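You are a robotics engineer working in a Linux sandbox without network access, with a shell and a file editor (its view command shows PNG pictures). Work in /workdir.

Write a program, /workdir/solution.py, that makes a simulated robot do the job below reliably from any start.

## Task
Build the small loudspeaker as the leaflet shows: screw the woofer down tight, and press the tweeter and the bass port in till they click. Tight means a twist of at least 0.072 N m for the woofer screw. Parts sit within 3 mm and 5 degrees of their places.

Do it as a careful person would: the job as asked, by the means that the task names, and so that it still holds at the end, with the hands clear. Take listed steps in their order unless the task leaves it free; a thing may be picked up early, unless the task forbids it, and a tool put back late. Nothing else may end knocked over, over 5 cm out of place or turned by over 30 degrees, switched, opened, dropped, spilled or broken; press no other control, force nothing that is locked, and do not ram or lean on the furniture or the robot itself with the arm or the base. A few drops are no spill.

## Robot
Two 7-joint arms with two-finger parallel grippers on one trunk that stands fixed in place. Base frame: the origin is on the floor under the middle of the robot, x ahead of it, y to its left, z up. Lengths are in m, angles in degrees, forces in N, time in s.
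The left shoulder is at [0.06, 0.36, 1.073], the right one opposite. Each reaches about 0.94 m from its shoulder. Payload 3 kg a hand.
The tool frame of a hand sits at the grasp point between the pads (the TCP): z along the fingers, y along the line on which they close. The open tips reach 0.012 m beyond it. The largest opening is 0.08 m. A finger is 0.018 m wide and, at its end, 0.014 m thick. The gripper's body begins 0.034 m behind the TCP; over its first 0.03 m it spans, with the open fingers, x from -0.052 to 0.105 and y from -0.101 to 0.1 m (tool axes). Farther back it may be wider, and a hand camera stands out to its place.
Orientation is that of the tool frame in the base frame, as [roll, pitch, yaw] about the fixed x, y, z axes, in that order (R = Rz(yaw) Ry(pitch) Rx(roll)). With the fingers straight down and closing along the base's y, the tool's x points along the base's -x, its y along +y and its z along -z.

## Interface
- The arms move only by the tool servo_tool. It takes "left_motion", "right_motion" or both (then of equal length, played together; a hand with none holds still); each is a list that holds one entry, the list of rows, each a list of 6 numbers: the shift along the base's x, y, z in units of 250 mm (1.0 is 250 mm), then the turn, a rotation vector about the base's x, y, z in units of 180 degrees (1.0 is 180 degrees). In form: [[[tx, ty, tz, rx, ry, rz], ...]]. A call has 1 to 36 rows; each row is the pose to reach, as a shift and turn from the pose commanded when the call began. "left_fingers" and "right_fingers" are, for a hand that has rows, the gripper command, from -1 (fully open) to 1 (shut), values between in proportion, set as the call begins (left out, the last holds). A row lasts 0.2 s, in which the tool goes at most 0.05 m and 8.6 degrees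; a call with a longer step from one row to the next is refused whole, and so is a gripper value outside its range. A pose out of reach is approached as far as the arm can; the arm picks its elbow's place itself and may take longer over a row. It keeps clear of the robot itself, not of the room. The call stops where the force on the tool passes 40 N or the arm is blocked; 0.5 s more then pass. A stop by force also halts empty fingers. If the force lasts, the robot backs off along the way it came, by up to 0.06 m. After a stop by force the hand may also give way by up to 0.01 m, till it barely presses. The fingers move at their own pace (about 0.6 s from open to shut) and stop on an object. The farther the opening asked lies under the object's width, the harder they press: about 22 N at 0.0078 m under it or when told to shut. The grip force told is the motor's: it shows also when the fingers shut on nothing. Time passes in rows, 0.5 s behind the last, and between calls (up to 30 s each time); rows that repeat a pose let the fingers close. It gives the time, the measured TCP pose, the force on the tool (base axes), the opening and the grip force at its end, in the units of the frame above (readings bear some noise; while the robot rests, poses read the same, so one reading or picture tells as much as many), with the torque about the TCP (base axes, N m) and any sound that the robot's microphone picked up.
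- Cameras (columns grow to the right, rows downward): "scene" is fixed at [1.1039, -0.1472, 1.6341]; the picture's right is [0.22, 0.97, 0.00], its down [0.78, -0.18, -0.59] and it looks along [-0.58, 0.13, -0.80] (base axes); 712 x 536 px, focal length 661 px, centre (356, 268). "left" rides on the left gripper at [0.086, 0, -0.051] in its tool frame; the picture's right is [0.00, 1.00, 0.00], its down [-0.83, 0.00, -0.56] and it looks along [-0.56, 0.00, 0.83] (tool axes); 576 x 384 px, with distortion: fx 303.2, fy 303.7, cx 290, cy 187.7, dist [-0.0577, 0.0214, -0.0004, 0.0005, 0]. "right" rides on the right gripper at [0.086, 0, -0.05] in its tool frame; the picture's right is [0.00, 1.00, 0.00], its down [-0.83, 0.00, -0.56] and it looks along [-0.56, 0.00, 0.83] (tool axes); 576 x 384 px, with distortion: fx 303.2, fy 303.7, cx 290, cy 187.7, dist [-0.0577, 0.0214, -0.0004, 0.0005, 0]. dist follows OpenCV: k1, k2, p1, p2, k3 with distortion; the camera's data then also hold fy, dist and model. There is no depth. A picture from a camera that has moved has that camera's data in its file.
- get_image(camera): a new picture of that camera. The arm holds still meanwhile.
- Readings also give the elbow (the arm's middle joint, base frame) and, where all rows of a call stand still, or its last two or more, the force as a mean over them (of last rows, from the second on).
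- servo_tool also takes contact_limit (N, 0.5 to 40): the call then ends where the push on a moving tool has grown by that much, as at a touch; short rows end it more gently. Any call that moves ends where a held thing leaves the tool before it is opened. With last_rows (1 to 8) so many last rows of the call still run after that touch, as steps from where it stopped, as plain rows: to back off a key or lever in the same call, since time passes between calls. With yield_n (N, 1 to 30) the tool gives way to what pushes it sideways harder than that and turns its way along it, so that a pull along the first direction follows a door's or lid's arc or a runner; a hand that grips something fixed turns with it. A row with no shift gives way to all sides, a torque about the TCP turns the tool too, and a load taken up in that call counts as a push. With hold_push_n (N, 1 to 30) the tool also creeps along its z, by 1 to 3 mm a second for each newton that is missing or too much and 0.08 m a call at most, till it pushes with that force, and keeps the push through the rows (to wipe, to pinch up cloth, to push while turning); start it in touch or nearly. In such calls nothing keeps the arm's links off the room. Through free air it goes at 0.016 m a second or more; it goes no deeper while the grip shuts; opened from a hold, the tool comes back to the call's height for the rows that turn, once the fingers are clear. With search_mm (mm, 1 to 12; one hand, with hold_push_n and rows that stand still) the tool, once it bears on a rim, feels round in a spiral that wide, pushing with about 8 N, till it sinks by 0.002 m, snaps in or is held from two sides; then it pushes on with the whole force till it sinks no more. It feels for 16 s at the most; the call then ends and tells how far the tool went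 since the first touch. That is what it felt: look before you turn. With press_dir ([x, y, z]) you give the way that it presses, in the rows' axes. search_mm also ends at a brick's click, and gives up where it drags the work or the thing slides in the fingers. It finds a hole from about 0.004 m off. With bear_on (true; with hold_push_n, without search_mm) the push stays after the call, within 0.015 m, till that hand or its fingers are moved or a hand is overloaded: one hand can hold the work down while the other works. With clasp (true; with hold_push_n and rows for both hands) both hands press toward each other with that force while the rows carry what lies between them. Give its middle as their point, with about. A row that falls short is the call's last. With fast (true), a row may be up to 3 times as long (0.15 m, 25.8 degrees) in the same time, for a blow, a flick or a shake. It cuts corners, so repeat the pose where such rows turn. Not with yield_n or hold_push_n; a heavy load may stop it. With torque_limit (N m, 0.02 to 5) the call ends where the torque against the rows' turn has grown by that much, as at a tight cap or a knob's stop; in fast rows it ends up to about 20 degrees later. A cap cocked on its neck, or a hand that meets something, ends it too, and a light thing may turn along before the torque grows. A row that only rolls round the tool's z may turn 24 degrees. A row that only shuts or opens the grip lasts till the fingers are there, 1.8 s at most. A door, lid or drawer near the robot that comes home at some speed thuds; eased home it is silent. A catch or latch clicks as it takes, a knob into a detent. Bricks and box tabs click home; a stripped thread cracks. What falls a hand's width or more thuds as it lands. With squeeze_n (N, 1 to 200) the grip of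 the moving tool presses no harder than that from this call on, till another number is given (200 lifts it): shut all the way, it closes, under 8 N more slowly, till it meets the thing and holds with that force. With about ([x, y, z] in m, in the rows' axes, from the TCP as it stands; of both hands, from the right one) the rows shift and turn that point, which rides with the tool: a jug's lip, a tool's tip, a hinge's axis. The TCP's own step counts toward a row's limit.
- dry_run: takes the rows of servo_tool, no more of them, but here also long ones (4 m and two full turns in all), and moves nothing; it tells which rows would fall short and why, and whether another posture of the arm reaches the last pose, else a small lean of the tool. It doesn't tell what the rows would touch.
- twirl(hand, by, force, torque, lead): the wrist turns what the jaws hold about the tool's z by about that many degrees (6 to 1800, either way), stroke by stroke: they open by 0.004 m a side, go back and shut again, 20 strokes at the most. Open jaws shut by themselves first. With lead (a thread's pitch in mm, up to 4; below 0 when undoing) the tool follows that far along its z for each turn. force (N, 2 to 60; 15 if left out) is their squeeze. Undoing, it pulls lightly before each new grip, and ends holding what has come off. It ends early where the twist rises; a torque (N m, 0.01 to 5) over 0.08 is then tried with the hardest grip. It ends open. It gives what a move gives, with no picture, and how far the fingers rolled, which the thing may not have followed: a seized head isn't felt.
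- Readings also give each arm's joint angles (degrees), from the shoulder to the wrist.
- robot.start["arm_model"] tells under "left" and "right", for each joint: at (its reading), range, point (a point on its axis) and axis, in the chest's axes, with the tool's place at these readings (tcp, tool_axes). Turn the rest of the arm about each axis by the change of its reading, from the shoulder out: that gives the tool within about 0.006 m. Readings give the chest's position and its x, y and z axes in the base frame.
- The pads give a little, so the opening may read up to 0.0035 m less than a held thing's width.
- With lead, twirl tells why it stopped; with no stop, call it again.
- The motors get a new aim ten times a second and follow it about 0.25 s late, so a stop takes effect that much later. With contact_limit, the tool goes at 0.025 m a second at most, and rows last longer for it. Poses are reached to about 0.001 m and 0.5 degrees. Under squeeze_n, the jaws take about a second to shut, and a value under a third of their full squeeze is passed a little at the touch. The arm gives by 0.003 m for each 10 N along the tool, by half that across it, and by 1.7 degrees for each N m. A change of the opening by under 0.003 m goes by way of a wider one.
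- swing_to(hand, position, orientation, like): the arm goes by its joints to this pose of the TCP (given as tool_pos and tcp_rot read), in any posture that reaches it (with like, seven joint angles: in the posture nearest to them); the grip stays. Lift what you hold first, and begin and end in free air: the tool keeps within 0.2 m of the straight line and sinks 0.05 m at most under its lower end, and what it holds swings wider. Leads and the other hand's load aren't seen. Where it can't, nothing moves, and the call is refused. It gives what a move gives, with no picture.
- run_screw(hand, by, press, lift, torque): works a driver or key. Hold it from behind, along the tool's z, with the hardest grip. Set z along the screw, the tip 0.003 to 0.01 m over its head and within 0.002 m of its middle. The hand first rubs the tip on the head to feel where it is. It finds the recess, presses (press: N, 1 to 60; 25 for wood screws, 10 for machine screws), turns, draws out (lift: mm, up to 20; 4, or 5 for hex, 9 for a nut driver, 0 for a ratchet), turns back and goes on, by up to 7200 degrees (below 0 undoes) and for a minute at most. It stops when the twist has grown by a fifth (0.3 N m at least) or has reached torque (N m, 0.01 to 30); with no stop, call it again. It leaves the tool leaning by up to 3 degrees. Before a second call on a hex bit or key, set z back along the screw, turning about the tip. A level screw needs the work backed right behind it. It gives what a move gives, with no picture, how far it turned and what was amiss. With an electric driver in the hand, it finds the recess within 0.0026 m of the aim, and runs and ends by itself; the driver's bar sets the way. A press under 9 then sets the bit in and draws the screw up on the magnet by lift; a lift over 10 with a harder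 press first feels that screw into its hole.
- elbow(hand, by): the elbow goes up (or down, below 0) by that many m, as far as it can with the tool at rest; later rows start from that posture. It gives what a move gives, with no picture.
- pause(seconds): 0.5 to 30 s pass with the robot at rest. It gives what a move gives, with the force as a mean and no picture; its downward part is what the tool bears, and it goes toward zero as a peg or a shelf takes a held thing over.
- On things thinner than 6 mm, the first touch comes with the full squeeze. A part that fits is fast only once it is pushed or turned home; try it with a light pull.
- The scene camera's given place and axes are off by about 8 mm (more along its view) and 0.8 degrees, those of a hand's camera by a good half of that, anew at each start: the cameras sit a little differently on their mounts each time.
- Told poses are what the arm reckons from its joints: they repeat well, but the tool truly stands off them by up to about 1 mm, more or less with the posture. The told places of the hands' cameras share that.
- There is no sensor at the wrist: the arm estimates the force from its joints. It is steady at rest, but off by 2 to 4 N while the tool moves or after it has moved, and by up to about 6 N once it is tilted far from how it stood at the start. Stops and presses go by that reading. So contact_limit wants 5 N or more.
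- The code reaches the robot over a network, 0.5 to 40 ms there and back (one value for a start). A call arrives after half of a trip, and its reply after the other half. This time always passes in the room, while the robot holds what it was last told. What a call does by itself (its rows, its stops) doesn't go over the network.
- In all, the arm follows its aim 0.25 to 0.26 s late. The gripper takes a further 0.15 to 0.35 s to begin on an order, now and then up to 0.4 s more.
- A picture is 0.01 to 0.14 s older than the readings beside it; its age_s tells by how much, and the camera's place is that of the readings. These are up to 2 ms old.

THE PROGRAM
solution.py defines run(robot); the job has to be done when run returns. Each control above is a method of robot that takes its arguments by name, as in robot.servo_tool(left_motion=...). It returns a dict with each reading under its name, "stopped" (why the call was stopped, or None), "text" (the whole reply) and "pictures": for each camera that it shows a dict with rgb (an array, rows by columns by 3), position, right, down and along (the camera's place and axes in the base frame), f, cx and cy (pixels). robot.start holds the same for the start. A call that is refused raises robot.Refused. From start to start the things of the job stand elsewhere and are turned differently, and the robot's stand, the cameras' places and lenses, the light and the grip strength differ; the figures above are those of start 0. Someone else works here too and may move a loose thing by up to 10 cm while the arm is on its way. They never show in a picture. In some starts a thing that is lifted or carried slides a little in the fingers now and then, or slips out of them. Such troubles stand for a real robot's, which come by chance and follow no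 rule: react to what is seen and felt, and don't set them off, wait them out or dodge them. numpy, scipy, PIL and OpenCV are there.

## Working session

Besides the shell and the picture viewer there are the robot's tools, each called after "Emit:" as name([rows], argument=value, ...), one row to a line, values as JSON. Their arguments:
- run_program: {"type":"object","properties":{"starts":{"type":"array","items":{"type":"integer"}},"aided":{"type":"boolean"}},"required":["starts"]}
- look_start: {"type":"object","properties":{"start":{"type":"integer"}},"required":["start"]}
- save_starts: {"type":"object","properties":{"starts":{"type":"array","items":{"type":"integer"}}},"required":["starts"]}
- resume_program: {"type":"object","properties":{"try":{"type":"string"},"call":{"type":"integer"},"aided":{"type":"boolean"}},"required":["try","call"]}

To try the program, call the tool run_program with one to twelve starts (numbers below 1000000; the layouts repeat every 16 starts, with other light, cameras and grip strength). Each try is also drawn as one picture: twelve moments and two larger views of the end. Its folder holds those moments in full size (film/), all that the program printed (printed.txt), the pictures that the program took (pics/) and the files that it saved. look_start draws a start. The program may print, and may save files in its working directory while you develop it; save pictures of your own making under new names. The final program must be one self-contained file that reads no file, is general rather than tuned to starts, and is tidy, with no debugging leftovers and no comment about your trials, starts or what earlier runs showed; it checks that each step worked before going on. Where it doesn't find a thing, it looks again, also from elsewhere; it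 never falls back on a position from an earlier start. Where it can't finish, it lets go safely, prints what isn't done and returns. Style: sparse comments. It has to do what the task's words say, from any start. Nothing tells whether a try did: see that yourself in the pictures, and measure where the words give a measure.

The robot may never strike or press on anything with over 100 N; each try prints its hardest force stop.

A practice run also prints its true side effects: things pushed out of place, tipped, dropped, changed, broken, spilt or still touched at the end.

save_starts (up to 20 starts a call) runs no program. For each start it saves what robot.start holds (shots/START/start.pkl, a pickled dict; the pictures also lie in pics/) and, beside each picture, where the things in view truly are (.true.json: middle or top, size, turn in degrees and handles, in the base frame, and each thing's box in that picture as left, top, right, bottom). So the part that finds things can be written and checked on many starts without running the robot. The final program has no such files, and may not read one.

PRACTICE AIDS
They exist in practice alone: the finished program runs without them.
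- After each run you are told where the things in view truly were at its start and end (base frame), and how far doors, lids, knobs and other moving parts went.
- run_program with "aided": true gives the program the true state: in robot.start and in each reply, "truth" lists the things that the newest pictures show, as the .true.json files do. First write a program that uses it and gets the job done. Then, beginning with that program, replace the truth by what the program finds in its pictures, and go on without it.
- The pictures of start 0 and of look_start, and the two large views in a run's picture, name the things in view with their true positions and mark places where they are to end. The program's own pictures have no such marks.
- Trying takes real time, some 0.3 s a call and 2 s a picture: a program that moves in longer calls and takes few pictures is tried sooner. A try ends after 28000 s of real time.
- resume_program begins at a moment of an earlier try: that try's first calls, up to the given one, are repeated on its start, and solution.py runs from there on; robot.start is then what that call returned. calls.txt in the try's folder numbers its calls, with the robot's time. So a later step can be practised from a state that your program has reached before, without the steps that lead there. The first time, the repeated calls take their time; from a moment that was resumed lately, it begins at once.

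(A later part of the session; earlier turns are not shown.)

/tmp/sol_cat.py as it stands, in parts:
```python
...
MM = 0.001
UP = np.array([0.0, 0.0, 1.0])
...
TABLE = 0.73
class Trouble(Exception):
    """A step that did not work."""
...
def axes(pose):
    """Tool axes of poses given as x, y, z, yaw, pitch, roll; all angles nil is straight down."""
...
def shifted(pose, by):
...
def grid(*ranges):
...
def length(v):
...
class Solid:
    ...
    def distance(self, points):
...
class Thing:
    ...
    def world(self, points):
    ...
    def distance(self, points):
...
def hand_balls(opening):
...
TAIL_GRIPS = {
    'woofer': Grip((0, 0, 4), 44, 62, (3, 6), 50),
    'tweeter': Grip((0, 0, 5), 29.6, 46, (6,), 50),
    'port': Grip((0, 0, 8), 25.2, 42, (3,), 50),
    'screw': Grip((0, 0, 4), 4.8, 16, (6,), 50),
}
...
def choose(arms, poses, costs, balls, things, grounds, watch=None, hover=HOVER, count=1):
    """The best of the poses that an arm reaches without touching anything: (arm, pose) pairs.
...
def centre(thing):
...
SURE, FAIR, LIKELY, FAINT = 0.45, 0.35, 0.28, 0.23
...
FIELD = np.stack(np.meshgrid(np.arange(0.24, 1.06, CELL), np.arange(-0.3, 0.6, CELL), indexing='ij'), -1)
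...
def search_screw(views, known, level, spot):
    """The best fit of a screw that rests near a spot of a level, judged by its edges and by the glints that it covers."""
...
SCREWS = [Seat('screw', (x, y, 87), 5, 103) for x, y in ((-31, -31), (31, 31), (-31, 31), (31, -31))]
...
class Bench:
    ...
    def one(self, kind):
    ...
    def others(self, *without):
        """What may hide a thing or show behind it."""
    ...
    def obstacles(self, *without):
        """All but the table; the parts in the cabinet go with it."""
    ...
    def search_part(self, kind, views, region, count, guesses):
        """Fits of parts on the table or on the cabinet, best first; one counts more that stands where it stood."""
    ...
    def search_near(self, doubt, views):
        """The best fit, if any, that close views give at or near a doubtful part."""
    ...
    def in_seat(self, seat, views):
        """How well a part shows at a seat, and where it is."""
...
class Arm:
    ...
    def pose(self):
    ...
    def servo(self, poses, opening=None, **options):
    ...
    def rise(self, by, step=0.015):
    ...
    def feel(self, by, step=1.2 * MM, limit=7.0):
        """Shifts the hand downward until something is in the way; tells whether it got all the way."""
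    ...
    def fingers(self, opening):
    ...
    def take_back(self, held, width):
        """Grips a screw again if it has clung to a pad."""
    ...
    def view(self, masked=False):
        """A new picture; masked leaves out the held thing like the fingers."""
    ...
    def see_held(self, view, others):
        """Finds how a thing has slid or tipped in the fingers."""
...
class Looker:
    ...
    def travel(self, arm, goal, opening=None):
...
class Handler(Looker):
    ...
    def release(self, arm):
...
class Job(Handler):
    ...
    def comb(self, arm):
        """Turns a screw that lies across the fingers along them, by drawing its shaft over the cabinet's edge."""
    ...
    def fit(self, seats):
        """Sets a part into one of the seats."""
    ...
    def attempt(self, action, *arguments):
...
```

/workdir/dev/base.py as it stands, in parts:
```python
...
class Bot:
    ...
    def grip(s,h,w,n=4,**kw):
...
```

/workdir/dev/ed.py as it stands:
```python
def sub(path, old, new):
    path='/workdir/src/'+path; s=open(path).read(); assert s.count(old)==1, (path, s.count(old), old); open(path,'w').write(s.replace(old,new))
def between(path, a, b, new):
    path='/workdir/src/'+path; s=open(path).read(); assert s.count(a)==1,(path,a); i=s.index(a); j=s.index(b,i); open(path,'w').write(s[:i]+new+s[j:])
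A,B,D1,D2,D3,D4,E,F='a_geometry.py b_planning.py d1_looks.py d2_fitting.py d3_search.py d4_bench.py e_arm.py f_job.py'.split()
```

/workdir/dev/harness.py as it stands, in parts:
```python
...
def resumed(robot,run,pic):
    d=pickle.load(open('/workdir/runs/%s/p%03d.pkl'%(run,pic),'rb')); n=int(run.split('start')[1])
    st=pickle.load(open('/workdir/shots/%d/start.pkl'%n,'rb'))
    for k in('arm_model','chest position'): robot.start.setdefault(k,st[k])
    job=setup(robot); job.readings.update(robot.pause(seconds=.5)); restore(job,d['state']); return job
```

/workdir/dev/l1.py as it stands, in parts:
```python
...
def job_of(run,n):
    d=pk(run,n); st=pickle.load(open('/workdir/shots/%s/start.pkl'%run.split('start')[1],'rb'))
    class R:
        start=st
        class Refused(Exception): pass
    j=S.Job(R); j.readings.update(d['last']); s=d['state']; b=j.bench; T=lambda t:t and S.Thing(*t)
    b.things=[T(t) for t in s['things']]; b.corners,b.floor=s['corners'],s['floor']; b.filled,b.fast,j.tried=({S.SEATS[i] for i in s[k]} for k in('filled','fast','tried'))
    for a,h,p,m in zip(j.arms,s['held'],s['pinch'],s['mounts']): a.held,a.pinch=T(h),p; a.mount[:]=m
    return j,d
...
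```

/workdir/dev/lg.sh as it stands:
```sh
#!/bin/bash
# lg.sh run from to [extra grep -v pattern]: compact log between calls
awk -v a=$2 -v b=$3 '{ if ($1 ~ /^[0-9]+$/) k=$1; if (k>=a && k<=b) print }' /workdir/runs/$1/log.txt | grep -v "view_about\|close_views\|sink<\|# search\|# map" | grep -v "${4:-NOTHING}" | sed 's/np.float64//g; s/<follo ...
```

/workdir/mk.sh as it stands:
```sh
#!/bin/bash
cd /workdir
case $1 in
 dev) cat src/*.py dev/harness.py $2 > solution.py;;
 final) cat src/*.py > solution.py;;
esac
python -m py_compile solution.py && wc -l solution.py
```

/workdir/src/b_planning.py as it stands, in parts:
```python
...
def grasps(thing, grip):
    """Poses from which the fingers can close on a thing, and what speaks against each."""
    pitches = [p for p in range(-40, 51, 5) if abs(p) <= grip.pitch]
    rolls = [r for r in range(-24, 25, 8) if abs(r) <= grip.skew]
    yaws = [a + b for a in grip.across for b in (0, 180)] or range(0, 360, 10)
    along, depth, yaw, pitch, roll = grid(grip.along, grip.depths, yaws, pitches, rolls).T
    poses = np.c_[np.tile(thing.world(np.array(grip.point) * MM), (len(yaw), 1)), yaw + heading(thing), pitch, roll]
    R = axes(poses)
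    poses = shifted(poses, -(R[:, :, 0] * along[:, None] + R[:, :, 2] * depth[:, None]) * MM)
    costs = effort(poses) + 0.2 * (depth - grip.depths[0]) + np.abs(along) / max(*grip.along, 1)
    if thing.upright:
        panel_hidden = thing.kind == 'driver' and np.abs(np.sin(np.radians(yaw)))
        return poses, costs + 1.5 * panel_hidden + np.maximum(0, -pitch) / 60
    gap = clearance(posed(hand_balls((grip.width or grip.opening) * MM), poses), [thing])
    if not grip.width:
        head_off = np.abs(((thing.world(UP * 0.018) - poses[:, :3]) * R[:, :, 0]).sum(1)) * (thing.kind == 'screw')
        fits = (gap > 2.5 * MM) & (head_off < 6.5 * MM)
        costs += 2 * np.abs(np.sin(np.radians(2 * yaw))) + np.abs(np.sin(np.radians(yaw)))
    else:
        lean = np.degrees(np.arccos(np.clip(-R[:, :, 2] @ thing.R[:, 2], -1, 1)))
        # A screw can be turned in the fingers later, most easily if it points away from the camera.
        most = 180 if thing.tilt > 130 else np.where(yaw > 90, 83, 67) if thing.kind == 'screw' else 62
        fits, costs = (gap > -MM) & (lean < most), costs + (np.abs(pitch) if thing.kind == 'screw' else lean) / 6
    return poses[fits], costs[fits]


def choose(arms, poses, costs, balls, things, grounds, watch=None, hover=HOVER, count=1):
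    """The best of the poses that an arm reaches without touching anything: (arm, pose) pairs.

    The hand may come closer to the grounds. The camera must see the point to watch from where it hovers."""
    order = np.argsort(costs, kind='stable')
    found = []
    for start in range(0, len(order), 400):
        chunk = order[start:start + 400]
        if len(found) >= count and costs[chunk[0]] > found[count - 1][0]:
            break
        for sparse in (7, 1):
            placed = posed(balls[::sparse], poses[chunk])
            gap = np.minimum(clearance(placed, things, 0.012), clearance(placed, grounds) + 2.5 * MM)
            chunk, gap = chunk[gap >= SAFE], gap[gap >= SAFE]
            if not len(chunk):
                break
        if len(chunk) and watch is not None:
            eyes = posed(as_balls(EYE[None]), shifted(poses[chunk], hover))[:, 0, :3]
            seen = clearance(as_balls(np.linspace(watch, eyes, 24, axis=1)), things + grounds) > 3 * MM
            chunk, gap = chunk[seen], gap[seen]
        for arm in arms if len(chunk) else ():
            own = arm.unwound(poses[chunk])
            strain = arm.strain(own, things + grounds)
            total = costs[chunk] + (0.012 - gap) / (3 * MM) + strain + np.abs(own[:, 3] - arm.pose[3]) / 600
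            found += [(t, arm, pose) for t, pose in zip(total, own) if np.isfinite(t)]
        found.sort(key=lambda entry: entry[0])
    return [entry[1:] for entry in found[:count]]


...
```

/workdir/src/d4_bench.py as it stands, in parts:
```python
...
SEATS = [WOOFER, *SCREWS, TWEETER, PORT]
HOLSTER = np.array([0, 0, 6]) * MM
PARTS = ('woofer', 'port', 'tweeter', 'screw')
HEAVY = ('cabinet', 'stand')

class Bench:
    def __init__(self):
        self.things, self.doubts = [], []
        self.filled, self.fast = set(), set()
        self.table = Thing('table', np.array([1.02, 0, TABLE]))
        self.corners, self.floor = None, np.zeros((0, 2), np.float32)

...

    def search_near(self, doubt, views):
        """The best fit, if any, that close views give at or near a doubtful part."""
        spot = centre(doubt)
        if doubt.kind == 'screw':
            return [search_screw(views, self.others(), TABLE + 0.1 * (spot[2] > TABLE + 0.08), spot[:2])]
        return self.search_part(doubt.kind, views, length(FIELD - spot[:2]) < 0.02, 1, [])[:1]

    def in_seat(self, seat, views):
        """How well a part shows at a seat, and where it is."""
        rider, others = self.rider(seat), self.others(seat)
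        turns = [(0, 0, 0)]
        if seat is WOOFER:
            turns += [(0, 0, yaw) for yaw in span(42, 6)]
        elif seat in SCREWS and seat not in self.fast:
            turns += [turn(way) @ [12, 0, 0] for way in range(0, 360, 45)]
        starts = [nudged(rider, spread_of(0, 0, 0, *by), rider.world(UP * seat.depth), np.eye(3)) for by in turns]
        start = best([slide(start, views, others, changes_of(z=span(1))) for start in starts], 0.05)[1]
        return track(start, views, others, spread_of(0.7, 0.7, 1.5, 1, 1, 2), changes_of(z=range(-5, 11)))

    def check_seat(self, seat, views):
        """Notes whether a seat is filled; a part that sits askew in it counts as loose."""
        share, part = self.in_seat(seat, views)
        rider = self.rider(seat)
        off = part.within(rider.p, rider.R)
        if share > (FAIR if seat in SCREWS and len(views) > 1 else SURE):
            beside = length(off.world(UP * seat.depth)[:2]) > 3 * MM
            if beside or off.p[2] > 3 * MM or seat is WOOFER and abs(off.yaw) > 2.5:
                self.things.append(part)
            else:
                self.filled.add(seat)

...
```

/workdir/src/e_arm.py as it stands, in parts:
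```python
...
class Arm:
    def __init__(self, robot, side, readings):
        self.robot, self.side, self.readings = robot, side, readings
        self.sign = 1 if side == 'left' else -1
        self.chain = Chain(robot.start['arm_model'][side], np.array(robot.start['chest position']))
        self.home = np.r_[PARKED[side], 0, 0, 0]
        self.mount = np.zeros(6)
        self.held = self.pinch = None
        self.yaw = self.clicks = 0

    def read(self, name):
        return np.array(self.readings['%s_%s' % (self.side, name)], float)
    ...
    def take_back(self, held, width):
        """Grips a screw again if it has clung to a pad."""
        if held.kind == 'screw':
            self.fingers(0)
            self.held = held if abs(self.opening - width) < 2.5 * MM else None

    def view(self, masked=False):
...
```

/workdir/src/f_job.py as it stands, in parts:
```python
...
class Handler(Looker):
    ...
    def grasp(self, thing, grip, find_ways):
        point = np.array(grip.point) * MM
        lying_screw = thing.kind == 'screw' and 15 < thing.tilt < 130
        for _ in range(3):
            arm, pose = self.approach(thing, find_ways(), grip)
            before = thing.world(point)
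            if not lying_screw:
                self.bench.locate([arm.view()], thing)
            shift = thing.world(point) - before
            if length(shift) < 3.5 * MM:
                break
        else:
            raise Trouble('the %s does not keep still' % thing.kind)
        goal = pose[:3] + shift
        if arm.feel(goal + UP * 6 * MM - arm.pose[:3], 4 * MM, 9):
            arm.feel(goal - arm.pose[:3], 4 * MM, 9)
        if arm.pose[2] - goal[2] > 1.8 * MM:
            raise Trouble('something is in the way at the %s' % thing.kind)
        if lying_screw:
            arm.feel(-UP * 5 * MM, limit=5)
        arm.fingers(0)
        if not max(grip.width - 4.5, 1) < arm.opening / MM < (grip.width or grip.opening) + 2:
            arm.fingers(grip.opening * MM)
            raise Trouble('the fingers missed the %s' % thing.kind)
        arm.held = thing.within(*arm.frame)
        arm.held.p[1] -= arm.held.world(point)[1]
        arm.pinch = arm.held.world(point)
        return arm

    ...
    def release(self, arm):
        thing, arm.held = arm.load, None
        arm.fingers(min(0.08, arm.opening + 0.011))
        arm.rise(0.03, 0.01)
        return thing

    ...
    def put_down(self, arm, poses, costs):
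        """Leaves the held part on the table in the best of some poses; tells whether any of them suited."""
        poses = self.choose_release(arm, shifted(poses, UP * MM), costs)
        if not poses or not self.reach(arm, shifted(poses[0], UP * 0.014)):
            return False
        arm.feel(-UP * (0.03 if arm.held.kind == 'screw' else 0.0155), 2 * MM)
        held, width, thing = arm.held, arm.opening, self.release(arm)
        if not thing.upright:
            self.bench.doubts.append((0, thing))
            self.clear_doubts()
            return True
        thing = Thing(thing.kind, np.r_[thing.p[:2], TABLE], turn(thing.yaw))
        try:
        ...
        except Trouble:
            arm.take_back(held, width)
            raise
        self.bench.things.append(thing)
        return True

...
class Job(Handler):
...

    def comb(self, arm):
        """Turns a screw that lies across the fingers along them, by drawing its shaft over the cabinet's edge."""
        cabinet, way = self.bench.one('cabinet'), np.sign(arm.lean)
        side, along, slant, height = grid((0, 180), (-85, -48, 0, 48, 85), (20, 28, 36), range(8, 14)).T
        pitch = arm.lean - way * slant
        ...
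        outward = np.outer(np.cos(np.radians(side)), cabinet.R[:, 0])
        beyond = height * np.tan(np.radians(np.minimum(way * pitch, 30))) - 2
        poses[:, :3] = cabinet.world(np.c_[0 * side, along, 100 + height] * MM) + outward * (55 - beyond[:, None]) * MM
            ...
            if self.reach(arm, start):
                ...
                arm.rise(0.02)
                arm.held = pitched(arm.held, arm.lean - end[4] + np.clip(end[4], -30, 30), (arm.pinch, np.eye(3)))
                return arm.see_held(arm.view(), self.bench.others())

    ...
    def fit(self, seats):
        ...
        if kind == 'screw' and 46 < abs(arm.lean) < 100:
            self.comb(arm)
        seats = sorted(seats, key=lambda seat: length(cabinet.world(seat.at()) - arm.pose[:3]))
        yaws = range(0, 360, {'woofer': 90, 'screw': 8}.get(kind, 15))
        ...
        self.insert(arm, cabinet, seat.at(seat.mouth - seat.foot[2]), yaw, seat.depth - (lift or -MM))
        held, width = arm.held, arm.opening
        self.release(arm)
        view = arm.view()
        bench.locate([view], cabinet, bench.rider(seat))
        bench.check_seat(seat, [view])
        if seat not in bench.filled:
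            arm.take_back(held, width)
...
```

View /tmp/o.png

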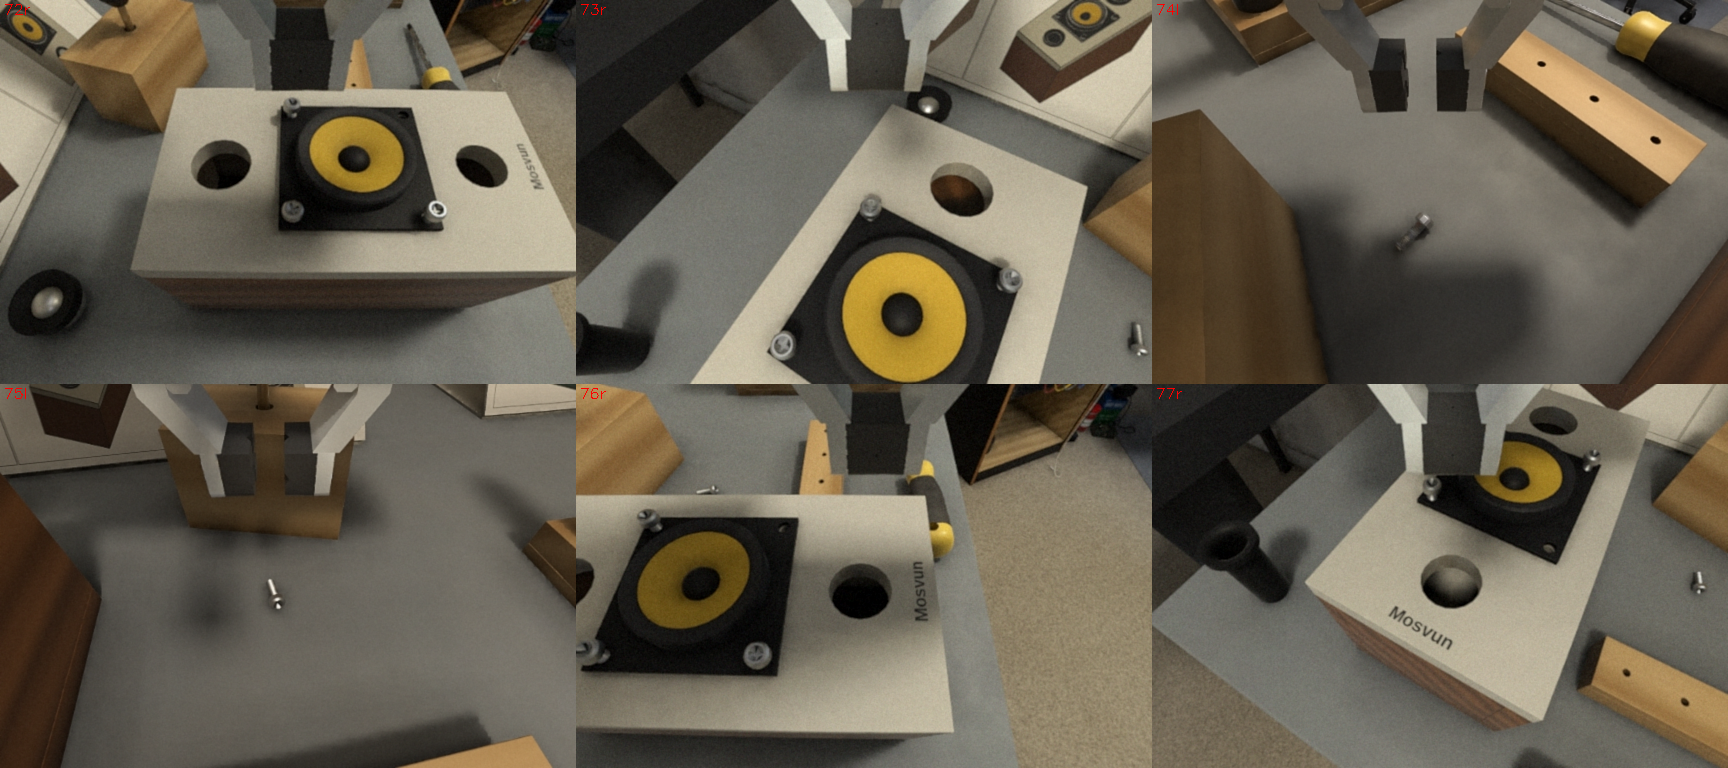

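```bash
cd /workdir/dev && cat > e_tmp.py <<'EOF'
from ed import *
# 1 sight
sub(B,"""    order = np.argsort(costs, kind='stable')
    found = []
""","""    order = np.argsort(costs, kind='stable')
    found = []
    screens = [thing for thing in things + grounds
               if watch is not None and (thing.kind not in TAIL_GRIPS or thing.distance(watch[None]) > 3 * MM)]
""")
sub(B,"axis=1)), things + grounds) > 3 * MM","axis=1)), screens) > 3 * MM")
# 2 misses
sub(D4,"self.things, self.doubts = [], []\n        self.filled","self.things, self.doubts, self.misses = [], [], []\n        self.filled")
between(D4,"    def search_near(self, doubt, views):","    def in_seat(",'''    def search_near(self, doubt, views):
        """The best fit, if any, that close views give at or near a doubtful part.

        It counts little on the cabinet's lettering and where the fingers have found nothing."""
        spot = centre(doubt)
        if doubt.kind == 'screw':
            fits = [search_screw(views, self.others(), TABLE + 0.1 * (spot[2] > TABLE + 0.08), spot[:2])]
        else:
            fits = self.search_part(doubt.kind, views, length(FIELD - spot[:2]) < 0.02, 1, [])[:1]
        decoys = np.array([self.one('cabinet').world(LETTERING), *self.misses])
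        return [(share if length(decoys - centre(thing)).min() > 0.017 else min(share, LIKELY + 0.01), thing)
                for share, thing in fits]

''')
sub(D4,"HOLSTER = np.array([0, 0, 6]) * MM\n","HOLSTER = np.array([0, 0, 6]) * MM\nLETTERING = np.array([0, -90, 100]) * MM\n")
sub(F,"""            arm.fingers(grip.opening * MM)
            raise Trouble('the fingers missed""","""            self.bench.misses.append(centre(thing))
            arm.rise(MM)
            arm.fingers(grip.opening * MM)
            raise Trouble('the fingers missed""")
# 3 snug
sub(D4,"if share > (FAIR if seat in SCREWS and len(views) > 1 else SURE):","if share > (FAIR if seat in SCREWS and (len(views) > 1 or length(off.p) < 0.7 * MM) else SURE):")
# 4 groove
sub(B,"""        return poses, costs + 1.5 * panel_hidden + np.maximum(0, -pitch) / 60
""","""        # A head that lies along the pads' groove may stick in it.
        grooved = (thing.kind == 'screw') * (np.abs(pitch) < 12) * np.where(along, 1.5, 6)
        return poses, costs + 1.5 * panel_hidden + grooved + np.maximum(0, -pitch) / 60
""")
EOF
python e_tmp.py; cd ..; cat > /tmp/t.py <<'EOF'
def run(robot):
    job=resumed(robot,'062_start104',43); arm=job.arms[0]; arm.yaw=arm.pose[3]; cab=job.bench.one('cabinet')
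    def state(tag):
        v=arm.view(); p,R=arm.frame; t=min((x for x in REC.truth if x['name']=='woofer screw'),key=lambda x:length(np.array(x['centre'])-p))
        print(tag,'w',arm.opening,'screw',(np.array(t['centre'])-p)@R*1000,'tilt',t['tilt'],'z',t['centre'][2],'pitch',arm.pose[4].round()); return v
    state('start')
    # press the tip on the top, hand pitched
    spots=[(x,y) for x in (-40,40) for y in (-60,60)]
    for sl,sink in ((25,4),):
        x,y,yaw,pitch=grid((-40,40),(-60,60),range(0,360,30),(sl,)).T
        poses=np.c_[0*x,0*x,0*x,yaw,pitch,0*x]; poses[:,:3]=cab.world(np.c_[x,y,0*x+100+14]*MM)-axes(poses)@arm.pinch
        a,end=choose([arm],poses,0*x,hand_balls(arm.opening),[t for t in job.bench.obstacles() if t is not cab],[cab])[0]
        job.travel(arm,shifted(end,UP*.02)); state('over')
        arm.servo([arm.pose]*4,squeeze_n=4); print('w',arm.opening)
        print(arm.servo(between(arm.pose,end,1.2*MM),contact_limit=15)); state('pressed')
        arm.fingers(0); arm.rise(.02); v=state('after'); arm.see_held(v,job.bench.others()); print('lean',arm.lean)
    job.fit([s for s in SCREWS if s not in job.bench.filled]); print(len(job.bench.filled)); state('end')
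EOF
./mk.sh dev /tmp/t.py; sed -n 179,181p runs/062_start104/calls.txt
```

```text
2196 solution.py
179 298.0 s servo_tool
180 299.5 s servo_tool
181 302.5 s servo_tool
```

```bash
cd /workdir; python - <<'EOF'
import pickle,os,shutil
print(os.listdir('shots')[:40])
EOF
sed -i "s#st=pickle.load(open('/workdir/shots/%d/start.pkl'%n,'rb'))#st=pickle.load(open('/workdir/shots/%d/start.pkl'%(n%16),'rb'))#" dev/harness.py; sed -i "s#%run.split('start')\[1\],'rb')#%(int(run.split('start')[1])%16),'rb')#" dev/l1.py; grep -n "shots" dev/harness.py dev/l1.py; ./mk.sh dev /tmp/t.py
```

```text
['3', '8', '5', '9', '2', '11', '13', '6', '14', '7', '0', '10', '15', '12', '4', '1']
dev/harness.py:82:    st=pickle.load(open('/workdir/shots/%d/start.pkl'%(n%16),'rb'))
dev/l1.py:3:    d=pk(run,n); st=pickle.load(open('/workdir/shots/%s/start.pkl'%(int(run.split('start')[1])%16),'rb'))
2196 solution.py
```

Emit:
resume_program(try="062_start104", call=180, aided=true)

```text
start 104: the program ran to its end; ended at 361 s after 62 calls; force stops 0; side effects: none; picture: runs/063_start104/film.png
truly, at the start (base frame, m): loudspeaker cabinet middle [0.559, -0.022, 0.78], turned -3.0 degrees; woofer middle [0.426, 0.009, 0.753], turned -14.0 degrees; woofer screw middle [0.651, -0.151, 0.74], turned 115.0 degrees; woofer screw middle [0.514, 0.113, 0.74], turned -147.0 degrees; woofer screw middle [0.642, 0.065, 0.74], turned 39.0 degrees; woofer screw middle [0.76, 0.016, 0.74], turned -2.0 degrees; tweeter middle [0.467, 0.127, 0.742], turned 103.0 degrees; bass port middle [0.454, -0.113, 0.762], turned 7.0 degrees; loudspeaker leaflet middle [0.64, 0.356, 0.863], turned 14.0 degrees; electric cross screwdriver middle [0.723, 0.137, 0.889], turned 8.0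 degrees; way bar (green end pushed in: it drives in; red: o middle [0.723, 0.133, 0.838], slid to 0.005 (shut -0.005, open 0.005); electric cross screwdriver shaft middle [0.723, 0.138, 0.785], turned to -0.0 degrees (shut 0.0, open 360.0); yellow screwdriver block middle [0.722, 0.138, 0.765], turned 8.0 degrees; cross screwdriver middle [0.74, -0.099, 0.745], turned -1.0 degrees
truly, at the end (base frame, m): loudspeaker cabinet middle [0.524, -0.02, 0.78], turned 6.0 degrees; woofer middle [0.524, -0.02, 0.819], turned 6.0 degrees; woofer screw middle [0.558, -0.047, 0.832], turned -139.0 degrees; woofer screw middle [0.496, -0.054, 0.832], turned -66.0 degrees; woofer screw middle [0.551, 0.014, 0.832], turned 132.0 degrees; tweeter middle [0.467, 0.127, 0.742], turned 103.0 degrees; bass port middle [0.411, -0.072, 0.762], turned 0.0 degrees; woofer screw block middle [0.715, -0.027, 0.742], turned 0.0 degrees; cross screwdriver middle [0.74, -0.099, 0.745], turned -1.0 degrees; way bar (green end pushed in: it drives in; red: o middle [0.723, 0.133, 0.838], slid to 0.005 (shut -0.005, open 0.005); electric cross screwdriver middle [0.723, 0.137, 0.889], turned 8.0 degrees; electric cross screwdriver shaft middle [0.723, 0.138, 0.785], turned to -0.0 degrees (shut 0.0, open 360.0); yellow screwdriver block middle [0.722, 0.138, 0.765], turned 8.0 degrees; power valve middle [0.899, -0.012, 0.804], turned -130.0 degrees; driver valve middle [0.899, -0.092, 0.786], turned -115.0 degrees; power valve middle [0.899, 0.068, 0.804], turned -75.0 degrees
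truly, parts that move: way bar (green end pushed in: it drives in; red: o slides from -5 (shut) to 5 (open) mm: 5 at the start, 5 to 5 on the way, 5 at the end; electric cross screwdriver shaft turns from 0 (shut) to 360 (open) degrees: -0 at the start, -0 to -0 on the way, -0 at the end
start w 0.0075 screw [-0.3  0.7 13.2] tilt 5 z 0.864 pitch 0.0
over w 0.0075 screw [-0.8  0.9 13.5] tilt 26 z 0.855 pitch 25.0
w 0.0081

pressed w 0.0081 screw [-0.1  0.7 13.7] tilt 27 z 0.839 pitch 25.0
after w 0.0075 screw [ 0.2  1.  13.9] tilt 27 z 0.856 pitch 25.0
lean 6.09660250705683
5
end w 0.0186 screw [-3.5  8.  44.7] tilt 0 z 0.832 pitch 4.0
```

```bash
cd /workdir; W=170 dev/lg.sh 063_start104 0 70 "follow_route<park" | grep -v "^[0-9]* r move<aim" | tail -42; W=170 dev/lg.sh 051_start1 180 260 "follow_route<park" | grep -B3 -A3 "release\|SETBACK" | head -50
```

```text
   # place (0,(-120.00000000000003),(0.002))
13 pic 5 right aim<gauge_beside<fit
   # locate 0.52 cabinet err [ 0.  -0.6  0. ] yaw -0.2 tilt 0.0/0
   # held 0.37 screw err [1.2 1.3 0.1] yaw -37.3 tilt 3.8/7
16 pic 6 right aim<gauge_beside<fit
   # locate 0.54 cabinet err [-0.2 -0.8  0. ] yaw -0.0 tilt 0.0/0
   # held 0.37 screw err [ 1.   0.6 -0.2] yaw -37.0 tilt 0.3/8
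19 r feel<gauge<gauge<gauge_beside<fit [0.4873,-0.0569,0.8535] [-177.2,-6.3,-102.0] w0.0075 q[38,18,-2,130,-10,35,-33] ['touch']
20 r feel<gauge<gauge<gauge_beside<fit [0.4874,-0.0567,0.8535] [-177.2,-6.3,-102.0] w0.0075 q[38,18,-2,130,-10,35,-33] ['touch']
21 r rise<gauge<gauge<gauge_beside<fit [0.4871,-0.0567,0.8685] [-177.2,-6.3,-102.0] w0.0075 q[38,16,-1,130,-10,37,-34] 
   # gauge 0.3 True
23 pic 7 right aim
   # locate 0.67 cabinet err [-0.3 -1.2  0. ] yaw -0.1 tilt 0.0/0
   # held 0.37 screw err [ 0.7  0.3 -0.8] yaw -37.0 tilt 0.2/8
28 r feel [0.4997,-0.0554,0.856] [-177.7,-6.2,-102.5] w0.0075 q[37,19,-1,128,-9,36,-34] ['touch']
29 r feel [0.4998,-0.0553,0.856] [-177.7,-6.2,-102.5] w0.0075 q[37,19,-1,128,-9,36,-34] ['touch']
30 r rise [0.499,-0.0562,0.8706] [-177.6,-6.1,-102.4] w0.0075 q[37,17,-1,128,-9,38,-35] 
32 pic 8 right aim
   # locate 0.68 cabinet err [-0.2 -0.7  0. ] yaw -0.2 tilt 0.0/0
   # held 0.31 screw err [ 1.6  1.3 -0.6] yaw -36.9 tilt 0.2/8
37 r feel [0.4995,-0.0546,0.8561] [-177.5,-5.7,-102.3] w0.0075 q[37,19,-1,128,-9,36,-34] ['touch']
38 r feel [0.4991,-0.0551,0.8562] [-177.5,-5.7,-102.3] w0.0075 q[37,19,-1,129,-9,36,-34] ['touch']
39 r rise [0.4986,-0.0554,0.8703] [-177.5,-5.7,-102.3] w0.0075 q[36,17,-1,129,-9,37,-35] 
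41 pic 9 right aim
   # locate 0.69 cabinet err [-0.1 -0.7  0. ] yaw -0.1 tilt 0.0/0
   # held 0.43 screw err [0.5 0.9 0.2] yaw -37.3 tilt 0.9/7
46 r feel [0.5015,-0.0557,0.8559] [-177.3,-5.2,-101.8] w0.0075 q[36,19,-1,129,-9,35,-35] ['touch']
47 r feel [0.5014,-0.0559,0.8559] [-177.3,-5.2,-101.8] w0.0075 q[36,19,-1,129,-9,35,-35] ['touch']
48 r rise [0.5012,-0.0562,0.8705] [-177.3,-5.2,-101.8] w0.0075 q[36,17,0,129,-9,37,-35] 
50 pic 10 right aim
   # locate 0.65 cabinet err [-0.2 -0.8  0. ] yaw -0.2 tilt 0.0/0
   # held 0.43 screw err [-0.2  0.7 -0.4] yaw -37.2 tilt 1.0/6
55 r feel [0.5004,-0.0543,0.8507] [-176.2,-4.5,-102.3] w0.0075 q[36,19,-1,130,-10,33,-34] 
56 r feel [0.5005,-0.0547,0.8471] [-176.3,-4.5,-102.3] w0.0075 q[36,20,-1,129,-10,32,-34] 
57 pic 11 right still_upright
   # held 0.36 screw err [ 1.1  0.1 -0.1] yaw -37.2 tilt 0.2/5
58 r fingers<release<fit [0.5003,-0.0547,0.8471] [-176.3,-4.5,-102.3] w0.0188 q[36,20,-1,130,-10,32,-33] 
59 r rise<release<fit [0.5009,-0.0551,0.8773] [-176.2,-4.4,-102.3] w0.0186 q[36,16,0,130,-10,36,-34] 
60 pic 12 right fit
   # locate 0.63 cabinet err [-0.1 -0.4 -0. ] yaw 0.5 tilt 0.0/0
   # in_seat 0.54 screw err [ 0.4 -0.9 -0.2] yaw 72.5 tilt 0.1/0 off [-0.2 -0.2 -0.2] 0.0
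61 pic 13 right state
183 r feel [0.5908,0.0245,0.8459] [178.5,18.9,43.8] w0.0082 q[0,62,55,79,-48,84,-164] 
184 pic 44 right still_upright
   # held 0.40 screw err [ 0.3  0.4 -0.1] yaw -64.3 tilt 2.8/2
185 r fingers<release<fit [0.5908,0.0246,0.8459] [178.3,19.4,43.8] w0.019 q[0,62,55,79,-48,85,-164] 
186 r rise<release<fit [0.5906,0.0247,0.8759] [178.3,19.4,43.8] w0.019 q[0,60,56,78,-46,87,-164] 
187 pic 45 right fit
   # locate 0.71 cabinet err [ 0.1  0.3 -0. ] yaw -0.7 tilt 0.0/0
   # in_seat 0.62 screw err [ 0.1  0.6 -0.2] yaw 71.3 tilt 0.3/0 off [ 0.2  0.1 -0.2] 0.0
--
210 r feel [0.5266,-0.0419,0.8507] [169.5,-5.1,-137.1] w0.0075 q[-7,32,40,118,-15,45,-1] 
211 pic 49 right still_upright
   # held 0.47 screw err [0.6 0.8 0.9] yaw 4.6 tilt 0.4/5
212 r fingers<release<fit [0.5267,-0.0417,0.85] [169.4,-5.0,-137.1] w0.0184 q[-7,32,40,118,-15,45,-1] 
213 r rise<release<fit [0.5268,-0.0425,0.8803] [169.5,-5.1,-137.1] w0.0187 q[-8,28,42,118,-13,48,-2] 
214 pic 50 right fit
   # locate 0.65 cabinet err [ 0.7  0.6 -0. ] yaw -0.3 tilt 0.0/0
   # in_seat 0.12 screw err [ -1.6   3.  -35. ] yaw -7.3 tilt 0.1/7 off [ 0.3 -0.2 -1. ] 0.0
215 r fingers<take_back<fit [0.5268,-0.0425,0.8802] [169.5,-5.1,-137.1] w0.0078 q[-8,28,42,118,-13,48,-2] 
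216 r fingers<take_back<fit [0.5268,-0.0425,0.8802] [169.5,-5.1,-137.1] w0.0078 q[-8,28,42,118,-13,48,-2] 
   # SETBACK Trouble('the screw is not in its place') 
   # place (0,(31.999999999999975),(0.003))
240 r move<aim<gauge_beside<fit [0.5001,-0.1551,0.9874] [173.6,-3.5,-17.9] w0.0078 q[27,-3,0,135,-9,50,-129] 
241 r move<aim<gauge_beside<fit [0.5111,-0.0437,0.8674] [169.7,-4.8,63.1] w0.0078 q[28,17,7,133,-23,23,-188] 
--
   # held 0.27 screw err [ 0.1 -4.7 -1. ] yaw -4.6 tilt 26.0/16
249 r retreat<aim [0.5257,-0.0388,1.1994] [165.7,-5.1,63.2] w0.0078 q[27,-6,10,110,-10,66,-202] 
250 r swing_home<retreat<aim [0.4801,-0.3799,1.1999] [180.0,-0.3,-179.8] w0.0078 q[-2,-25,-1,125,0,80,-3] 
   # SETBACK NoWay('no free way for the right arm') 
```

```bash
cd /workdir/dev && cat > e_tmp.py <<'EOF'
from ed import *
sub(B,"""        # A head that lies along the pads' groove may stick in it.
        grooved = (thing.kind == 'screw') * (np.abs(pitch) < 12) * np.where(along, 1.5, 6)
        return poses, costs + 1.5 * panel_hidden + grooved + np.maximum(0, -pitch) / 60
""","""        # A head that lies level with the groove across the pads may stick in it.
        grooved = (thing.kind == 'screw') & (np.abs(pitch) < 12) & (depth < 7)
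        return poses, costs + 1.5 * panel_hidden + 8 * grooved + np.maximum(0, -pitch) / 60
""")
EOF
python e_tmp.py; cd ..; sed -i 's/0\*x+100+14/0*x+100+11.5/; s/((25,4),)/((20,4),)/' /tmp/t.py; ./mk.sh dev /tmp/t.py
```

```text
2196 solution.py
```

Emit:
resume_program(try="062_start104", call=180, aided=true)

```text
start 104: the program crashed; ended at 340 s after 37 calls; force stops 0; side effects: nearfield screw is still touched; picture: runs/064_start104/film.png
truly, at the start (base frame, m): loudspeaker cabinet middle [0.559, -0.022, 0.78], turned -3.0 degrees; woofer middle [0.426, 0.009, 0.753], turned -14.0 degrees; woofer screw middle [0.651, -0.151, 0.74], turned 115.0 degrees; woofer screw middle [0.514, 0.113, 0.74], turned -147.0 degrees; woofer screw middle [0.642, 0.065, 0.74], turned 39.0 degrees; woofer screw middle [0.76, 0.016, 0.74], turned -2.0 degrees; tweeter middle [0.467, 0.127, 0.742], turned 103.0 degrees; bass port middle [0.454, -0.113, 0.762], turned 7.0 degrees; loudspeaker leaflet middle [0.64, 0.356, 0.863], turned 14.0 degrees; electric cross screwdriver middle [0.723, 0.137, 0.889], turned 8.0 degrees; way bar (green end pushed in: it drives in; red: o middle [0.723, 0.133, 0.838], slid to 0.005 (shut -0.005, open 0.005); electric cross screwdriver shaft middle [0.723, 0.138, 0.785], turned to -0.0 degrees (shut 0.0, open 360.0); yellow screwdriver block middle [0.722, 0.138, 0.765], turned 8.0 degrees; cross screwdriver middle [0.74, -0.099, 0.745], turned -1.0 degrees
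truly, at the end (base frame, m): loudspeaker cabinet middle [0.524, -0.019, 0.78], turned 7.0 degrees; woofer middle [0.523, -0.019, 0.819], turned 6.0 degrees; woofer screw middle [0.558, -0.046, 0.832], turned -139.0 degrees; woofer screw middle [0.489, 0.008, 0.832], turned -155.0 degrees; woofer screw middle [0.499, -0.056, 0.863], turned -99.0 degrees; woofer screw middle [0.551, 0.015, 0.832], turned 133.0 degrees; tweeter middle [0.467, 0.127, 0.742], turned 103.0 degrees; bass port middle [0.454, -0.113, 0.762], turned 7.0 degrees; woofer screw block middle [0.715, -0.027, 0.742], turned 0.0 degrees; cross screwdriver middle [0.74, -0.099, 0.745], turned -1.0 degrees; way bar (green end pushed in: it drives in; red: o middle [0.723, 0.133, 0.838], slid to 0.005 (shut -0.005, open 0.005); electric cross screwdriver middle [0.723, 0.137, 0.889], turned 8.0 degrees; yellow screwdriver block middle [0.722, 0.138, 0.765], turned 8.0 degrees; power valve middle [0.899, -0.012, 0.804], turned -130.0 degrees; driver valve middle [0.899, -0.092, 0.786], turned -115.0 degrees; power valve middle [0.899, 0.068, 0.804], turned -75.0 degrees
truly, parts that move: way bar (green end pushed in: it drives in; red: o slides from -5 (shut) to 5 (open) mm: 5 at the start, 5 to 5 on the way, 5 at the end; electric cross screwdriver shaft turns from 0 (shut) to 360 (open) degrees: -0 at the start, -0 to -0 on the way, -0 at the end
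start w 0.0075 screw [-0.3  0.7 13.2] tilt 5 z 0.864 pitch 0.0
over w 0.0075 screw [-0.1  1.1 13.6] tilt 21 z 0.853 pitch 20.0
w 0.0081

pressed w 0.0081 screw [-0.   0.8 13.2] tilt 25 z 0.839 pitch 20.0
after w 0.0075 screw [ 0.2  1.  13.5] tilt 23 z 0.853 pitch 20.0
lean 6.458133777033242
Traceback (most recent call last):
  File "solution.py", line 2196, in run
    job.fit([s for s in SCREWS if s not in job.bench.filled]); print(len(job.bench.filled)); state('end')
    ~~~~~~~^^^^^^^^^^^^^^^^^^^^^^^^^^^^^^^^^^^^^^^^^^^^^^^^^^
  File "solution.py", line 1926, in fit
    raise Trouble('the %s is not in its place' % kind)
<run_path>.Trouble: the screw is not in its place
```

```bash
cd /workdir/dev && cat > e_tmp.py <<'EOF'
from ed import *
sub(F,'''    def comb(self, arm):
        """Turns a screw that lies across the fingers along them, by drawing its shaft over the cabinet's edge."""
        cabinet, way = self.bench.one('cabinet'), np.sign(arm.lean)
''','''    def comb(self, arm, lean):
        """Turns a screw in the fingers toward a lean, by drawing its shaft over the cabinet's edge."""
        cabinet, way = self.bench.one('cabinet'), np.sign(arm.lean - lean)
''')
sub(F,"np.minimum(way * pitch, 30)","np.minimum(way * (pitch - lean), 30)")
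sub(F,"np.clip(end[4], -30, 30)","np.clip(end[4] - lean, -30, 30)")
sub(F,"            self.comb(arm)\n","            self.comb(arm, 0)\n")
sub(F,"""            arm.take_back(held, width)
            raise Trouble('the %s is not in its place' % kind)""","""            arm.take_back(held, width)
            if arm.held:
                self.comb(arm, 30 if arm.lean < 15 else -15)
            raise Trouble('the %s is not in its place' % kind)""")
EOF
python e_tmp.py; cd ..; cat > /tmp/t.py <<'EOF'
def run(robot):
    job=resumed(robot,'062_start104',43); arm=job.arms[0]; arm.yaw=arm.pose[3]; cab=job.bench.one('cabinet')
    def state(tag):
        v=arm.view(); p,R=arm.frame; t=min((x for x in REC.truth if x['name']=='woofer screw'),key=lambda x:length(np.array(x['centre'])-p))
        print(tag,'w',arm.opening,'screw',(np.array(t['centre'])-p)@R*1000,'tilt',t['tilt'],'z',t['centre'][2],'pitch',arm.pose[4].round(),[x['centre'] for x in REC.truth if 'cabinet' in x['name']]); return v
    state('start'); job.comb(arm,30); state('combed'); print('lean',arm.lean)
    job.attempt(job.fit,[s for s in SCREWS if s not in job.bench.filled]); print(len(job.bench.filled)); state('end')
EOF
./mk.sh dev /tmp/t.py
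```

```text
2188 solution.py
```

Emit:
resume_program(try="062_start104", call=180, aided=true)

```text
start 104: the program ran to its end; ended at 440 s after 141 calls; force stops 0; side effects: nearfield screw is still touched; picture: runs/065_start104/film.png
truly, at the start (base frame, m): loudspeaker cabinet middle [0.559, -0.022, 0.78], turned -3.0 degrees; woofer middle [0.426, 0.009, 0.753], turned -14.0 degrees; woofer screw middle [0.651, -0.151, 0.74], turned 115.0 degrees; woofer screw middle [0.514, 0.113, 0.74], turned -147.0 degrees; woofer screw middle [0.642, 0.065, 0.74], turned 39.0 degrees; woofer screw middle [0.76, 0.016, 0.74], turned -2.0 degrees; tweeter middle [0.467, 0.127, 0.742], turned 103.0 degrees; bass port middle [0.454, -0.113, 0.762], turned 7.0 degrees; loudspeaker leaflet middle [0.64, 0.356, 0.863], turned 14.0 degrees; electric cross screwdriver middle [0.723, 0.137, 0.889], turned 8.0 degrees; way bar (green end pushed in: it drives in; red: o middle [0.723, 0.133, 0.838], slid to 0.005 (shut -0.005, open 0.005); electric cross screwdriver shaft middle [0.723, 0.138, 0.785], turned to -0.0 degrees (shut 0.0, open 360.0); yellow screwdriver block middle [0.722, 0.138, 0.765], turned 8.0 degrees; cross screwdriver middle [0.74, -0.099, 0.745], turned -1.0 degrees
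truly, at the end (base frame, m): loudspeaker cabinet middle [0.521, -0.021, 0.78], turned 8.0 degrees; woofer middle [0.522, -0.021, 0.819], turned 6.0 degrees; woofer screw middle [0.556, -0.048, 0.832], turned -138.0 degrees; woofer screw middle [0.487, 0.006, 0.832], turned -154.0 degrees; woofer screw middle [0.495, -0.061, 0.854], turned -81.0 degrees; woofer screw middle [0.548, 0.014, 0.832], turned 134.0 degrees; tweeter middle [0.467, 0.127, 0.742], turned 103.0 degrees; bass port middle [0.454, -0.113, 0.762], turned 7.0 degrees; woofer screw block middle [0.715, -0.027, 0.742], turned 0.0 degrees; cross screwdriver middle [0.74, -0.099, 0.745], turned -1.0 degrees; way bar (green end pushed in: it drives in; red: o middle [0.723, 0.133, 0.838], slid to 0.005 (shut -0.005, open 0.005); electric cross screwdriver middle [0.723, 0.137, 0.889], turned 8.0 degrees; yellow screwdriver block middle [0.722, 0.138, 0.765], turned 8.0 degrees; power valve middle [0.899, -0.012, 0.804], turned -130.0 degrees; driver valve middle [0.899, -0.092, 0.786], turned -115.0 degrees; power valve middle [0.899, 0.068, 0.804], turned -75.0 degrees
truly, parts that move: way bar (green end pushed in: it drives in; red: o slides from -5 (shut) to 5 (open) mm: 5 at the start, 5 to 5 on the way, 5 at the end; electric cross screwdriver shaft turns from 0 (shut) to 360 (open) degrees: -0 at the start, -0 to -0 on the way, -0 at the end
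start w 0.0075 screw [-0.3  0.7 13.2] tilt 5 z 0.864 pitch 0.0 [[0.527, -0.02, 0.78]]
combed w 0.0075 screw [-1.1  1.2 13.5] tilt 20 z 0.85 pitch 21.0 [[0.521, -0.021, 0.78]]
lean 29.810724056296923
Setback: Trouble('the screw did not go in') call 139 pic 19 ['insert']
4
end w 0.0075 screw [ 0.4  0.1 13.1] tilt 31 z 0.854 pitch 28.0 [[0.521, -0.021, 0.78]]
```

```bash
cd /workdir/dev && cat > e_tmp.py <<'EOF'
from ed import *
sub(F,'''    def comb(self, arm, lean):
        """Turns a screw in the fingers toward a lean, by drawing its shaft over the cabinet's edge."""
        cabinet, way = self.bench.one('cabinet'), np.sign(arm.lean - lean)
''','''    def comb(self, arm):
        """Turns a screw that lies across the fingers along them, by drawing its shaft over the cabinet's edge."""
        cabinet, way = self.bench.one('cabinet'), np.sign(arm.lean)
''')
sub(F,"np.minimum(way * (pitch - lean), 30)","np.minimum(way * pitch, 30)")
sub(F,"np.clip(end[4] - lean, -30, 30)","np.clip(end[4], -30, 30)")
sub(F,"            self.comb(arm, 0)\n","            self.comb(arm)\n")
sub(F,"""            if arm.held:
                self.comb(arm, 30 if arm.lean < 15 else -15)
""","")
sub(F,"""        held, width = arm.held, arm.opening
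        self.release(arm)
        view = arm.view()""","""        held, width = arm.held, arm.opening
        if arm.clings:
            # Pressing holds the cabinet still while the pad pulls away from the head.
            arm.feel(-UP * 12 * MM, limit=15)
        self.release(arm)
        view = arm.view()""")
sub(F,"        thing, arm.held = arm.load, None\n","        thing, arm.held, arm.clings = arm.load, None, False\n")
sub(E,"""            self.held = held if abs(self.opening - width) < 2.5 * MM else None
""","""            self.clings = abs(self.opening - width) < 2.5 * MM
            self.held = held if self.clings else None
""")
sub(E,"        self.yaw = self.clicks = 0\n","        self.yaw = self.clicks = 0\n        self.clings = False\n")
EOF
python e_tmp.py; cd ..; sed -i "s/job.comb(arm,30); state('combed'); print('lean',arm.lean)/arm.clings=True/" /tmp/t.py; ./mk.sh dev /tmp/t.py
```

```text
2191 solution.py
```

Emit:
resume_program(try="062_start104", call=180, aided=true)

```text
start 104: the program ran to its end; ended at 330 s after 30 calls; force stops 0; side effects: nearfield screw is still touched; picture: runs/066_start104/film.png
truly, at the start (base frame, m): loudspeaker cabinet middle [0.559, -0.022, 0.78], turned -3.0 degrees; woofer middle [0.426, 0.009, 0.753], turned -14.0 degrees; woofer screw middle [0.651, -0.151, 0.74], turned 115.0 degrees; woofer screw middle [0.514, 0.113, 0.74], turned -147.0 degrees; woofer screw middle [0.642, 0.065, 0.74], turned 39.0 degrees; woofer screw middle [0.76, 0.016, 0.74], turned -2.0 degrees; tweeter middle [0.467, 0.127, 0.742], turned 103.0 degrees; bass port middle [0.454, -0.113, 0.762], turned 7.0 degrees; loudspeaker leaflet middle [0.64, 0.356, 0.863], turned 14.0 degrees; electric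 cross screwdriver middle [0.723, 0.137, 0.889], turned 8.0 degrees; way bar (green end pushed in: it drives in; red: o middle [0.723, 0.133, 0.838], slid to 0.005 (shut -0.005, open 0.005); electric cross screwdriver shaft middle [0.723, 0.138, 0.785], turned to -0.0 degrees (shut 0.0, open 360.0); yellow screwdriver block middle [0.722, 0.138, 0.765], turned 8.0 degrees; cross screwdriver middle [0.74, -0.099, 0.745], turned -1.0 degrees
truly, at the end (base frame, m): loudspeaker cabinet middle [0.523, -0.02, 0.78], turned 6.0 degrees; woofer middle [0.523, -0.02, 0.819], turned 6.0 degrees; woofer screw middle [0.557, -0.047, 0.832], turned -139.0 degrees; woofer screw middle [0.488, 0.008, 0.832], turned -156.0 degrees; woofer screw middle [0.5, -0.056, 0.862], turned -84.0 degrees; woofer screw middle [0.55, 0.015, 0.832], turned 132.0 degrees; tweeter middle [0.467, 0.127, 0.742], turned 103.0 degrees; bass port middle [0.454, -0.113, 0.762], turned 7.0 degrees; woofer screw block middle [0.715, -0.027, 0.742], turned 0.0 degrees; cross screwdriver middle [0.74, -0.099, 0.745], turned -1.0 degrees; way bar (green end pushed in: it drives in; red: o middle [0.723, 0.133, 0.838], slid to 0.005 (shut -0.005, open 0.005); electric cross screwdriver middle [0.723, 0.137, 0.889], turned 8.0 degrees; yellow screwdriver block middle [0.722, 0.138, 0.765], turned 8.0 degrees; power valve middle [0.899, -0.012, 0.804], turned -130.0 degrees; driver valve middle [0.899, -0.092, 0.786], turned -115.0 degrees; power valve middle [0.899, 0.068, 0.804], turned -75.0 degrees
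truly, parts that move: way bar (green end pushed in: it drives in; red: o slides from -5 (shut) to 5 (open) mm: 5 at the start, 5 to 5 on the way, 5 at the end; electric cross screwdriver shaft turns from 0 (shut) to 360 (open) degrees: -0 at the start, -0 to -0 on the way, -0 at the end
start w 0.0075 screw [-0.3  0.7 13.2] tilt 5 z 0.864 pitch 0.0 [[0.527, -0.02, 0.78]]
Setback: Trouble('the screw is not in its place') call 28 pic 6 []
4
end w 0.0075 screw [-0.1  0.4 13.8] tilt 3 z 0.862 pitch 2.0 [[0.523, -0.02, 0.78]]
```

```bash
cd /workdir; tail -14 runs/066_start104/log.txt | cut -c1-200
```

```text
20 t319.1 r feel<insert<fit [0.5003, -0.0554, 0.8476] [-175.4, -1.6, -110.4] w0.0075 F[2.0, 0.5, 1.0] q[38, 19, -3, 131, -8, 29, -28] 
21 pic 5 right still_upright<insert<fit
   # held 0.40 screw err [0.5 0.  0.5] yaw -37.4 tilt 0.7/2
22 t321.7 r feel<fit [0.4999, -0.0554, 0.8463] [-175.5, -1.4, -110.3] w0.0075 F[1.2, -0.3, 2.2] q[38, 19, -3, 131, -8, 28, -28] ['touch']
23 t323.5 r feel<fit [0.4999, -0.0555, 0.8463] [-175.5, -1.2, -110.3] w0.0075 F[0.9, -1.5, -1.0] q[38, 19, -3, 131, -7, 28, -28] ['touch']
24 t325.2 r fingers<release<fit [0.4998, -0.0554, 0.8466] [-175.7, -1.7, -110.2] w0.0186 F[1.0, 0.6, 2.5] q[38, 19, -3, 131, -7, 29, -28] 
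25 t326.5 r rise<release<fit [0.4995, -0.0555, 0.8759] [-175.6, -1.6, -110.3] w0.0186 F[2.7, -0.7, -0.1] q[38, 15, -2, 131, -7, 32, -28] 
26 pic 6 right fit
   # locate 0.51 cabinet err [-0.1 -0.2  0. ] yaw 0.5 tilt 0.0/0
   # in_seat 0.26 screw err [  0.6  -0.6 -37.5] yaw 89.8 tilt 11.9/3 off [ 1.5  1.4 -7.3] -0.7
27 t328.5 r fingers<take_back<fit [0.4995, -0.0555, 0.8758] [-175.6, -1.7, -110.3] w0.0075 F[2.1, 0.0, 0.0] q[38, 15, -2, 131, -7, 33, -28] 
28 t330.0 r fingers<take_back<fit [0.4995, -0.0555, 0.8758] [-175.6, -1.7, -110.3] w0.0075 F[1.6, 0.0, -0.7] q[38, 15, -2, 131, -7, 33, -28] 
   # SETBACK Trouble('the screw is not in its place') 
29 pic 7 right state
```

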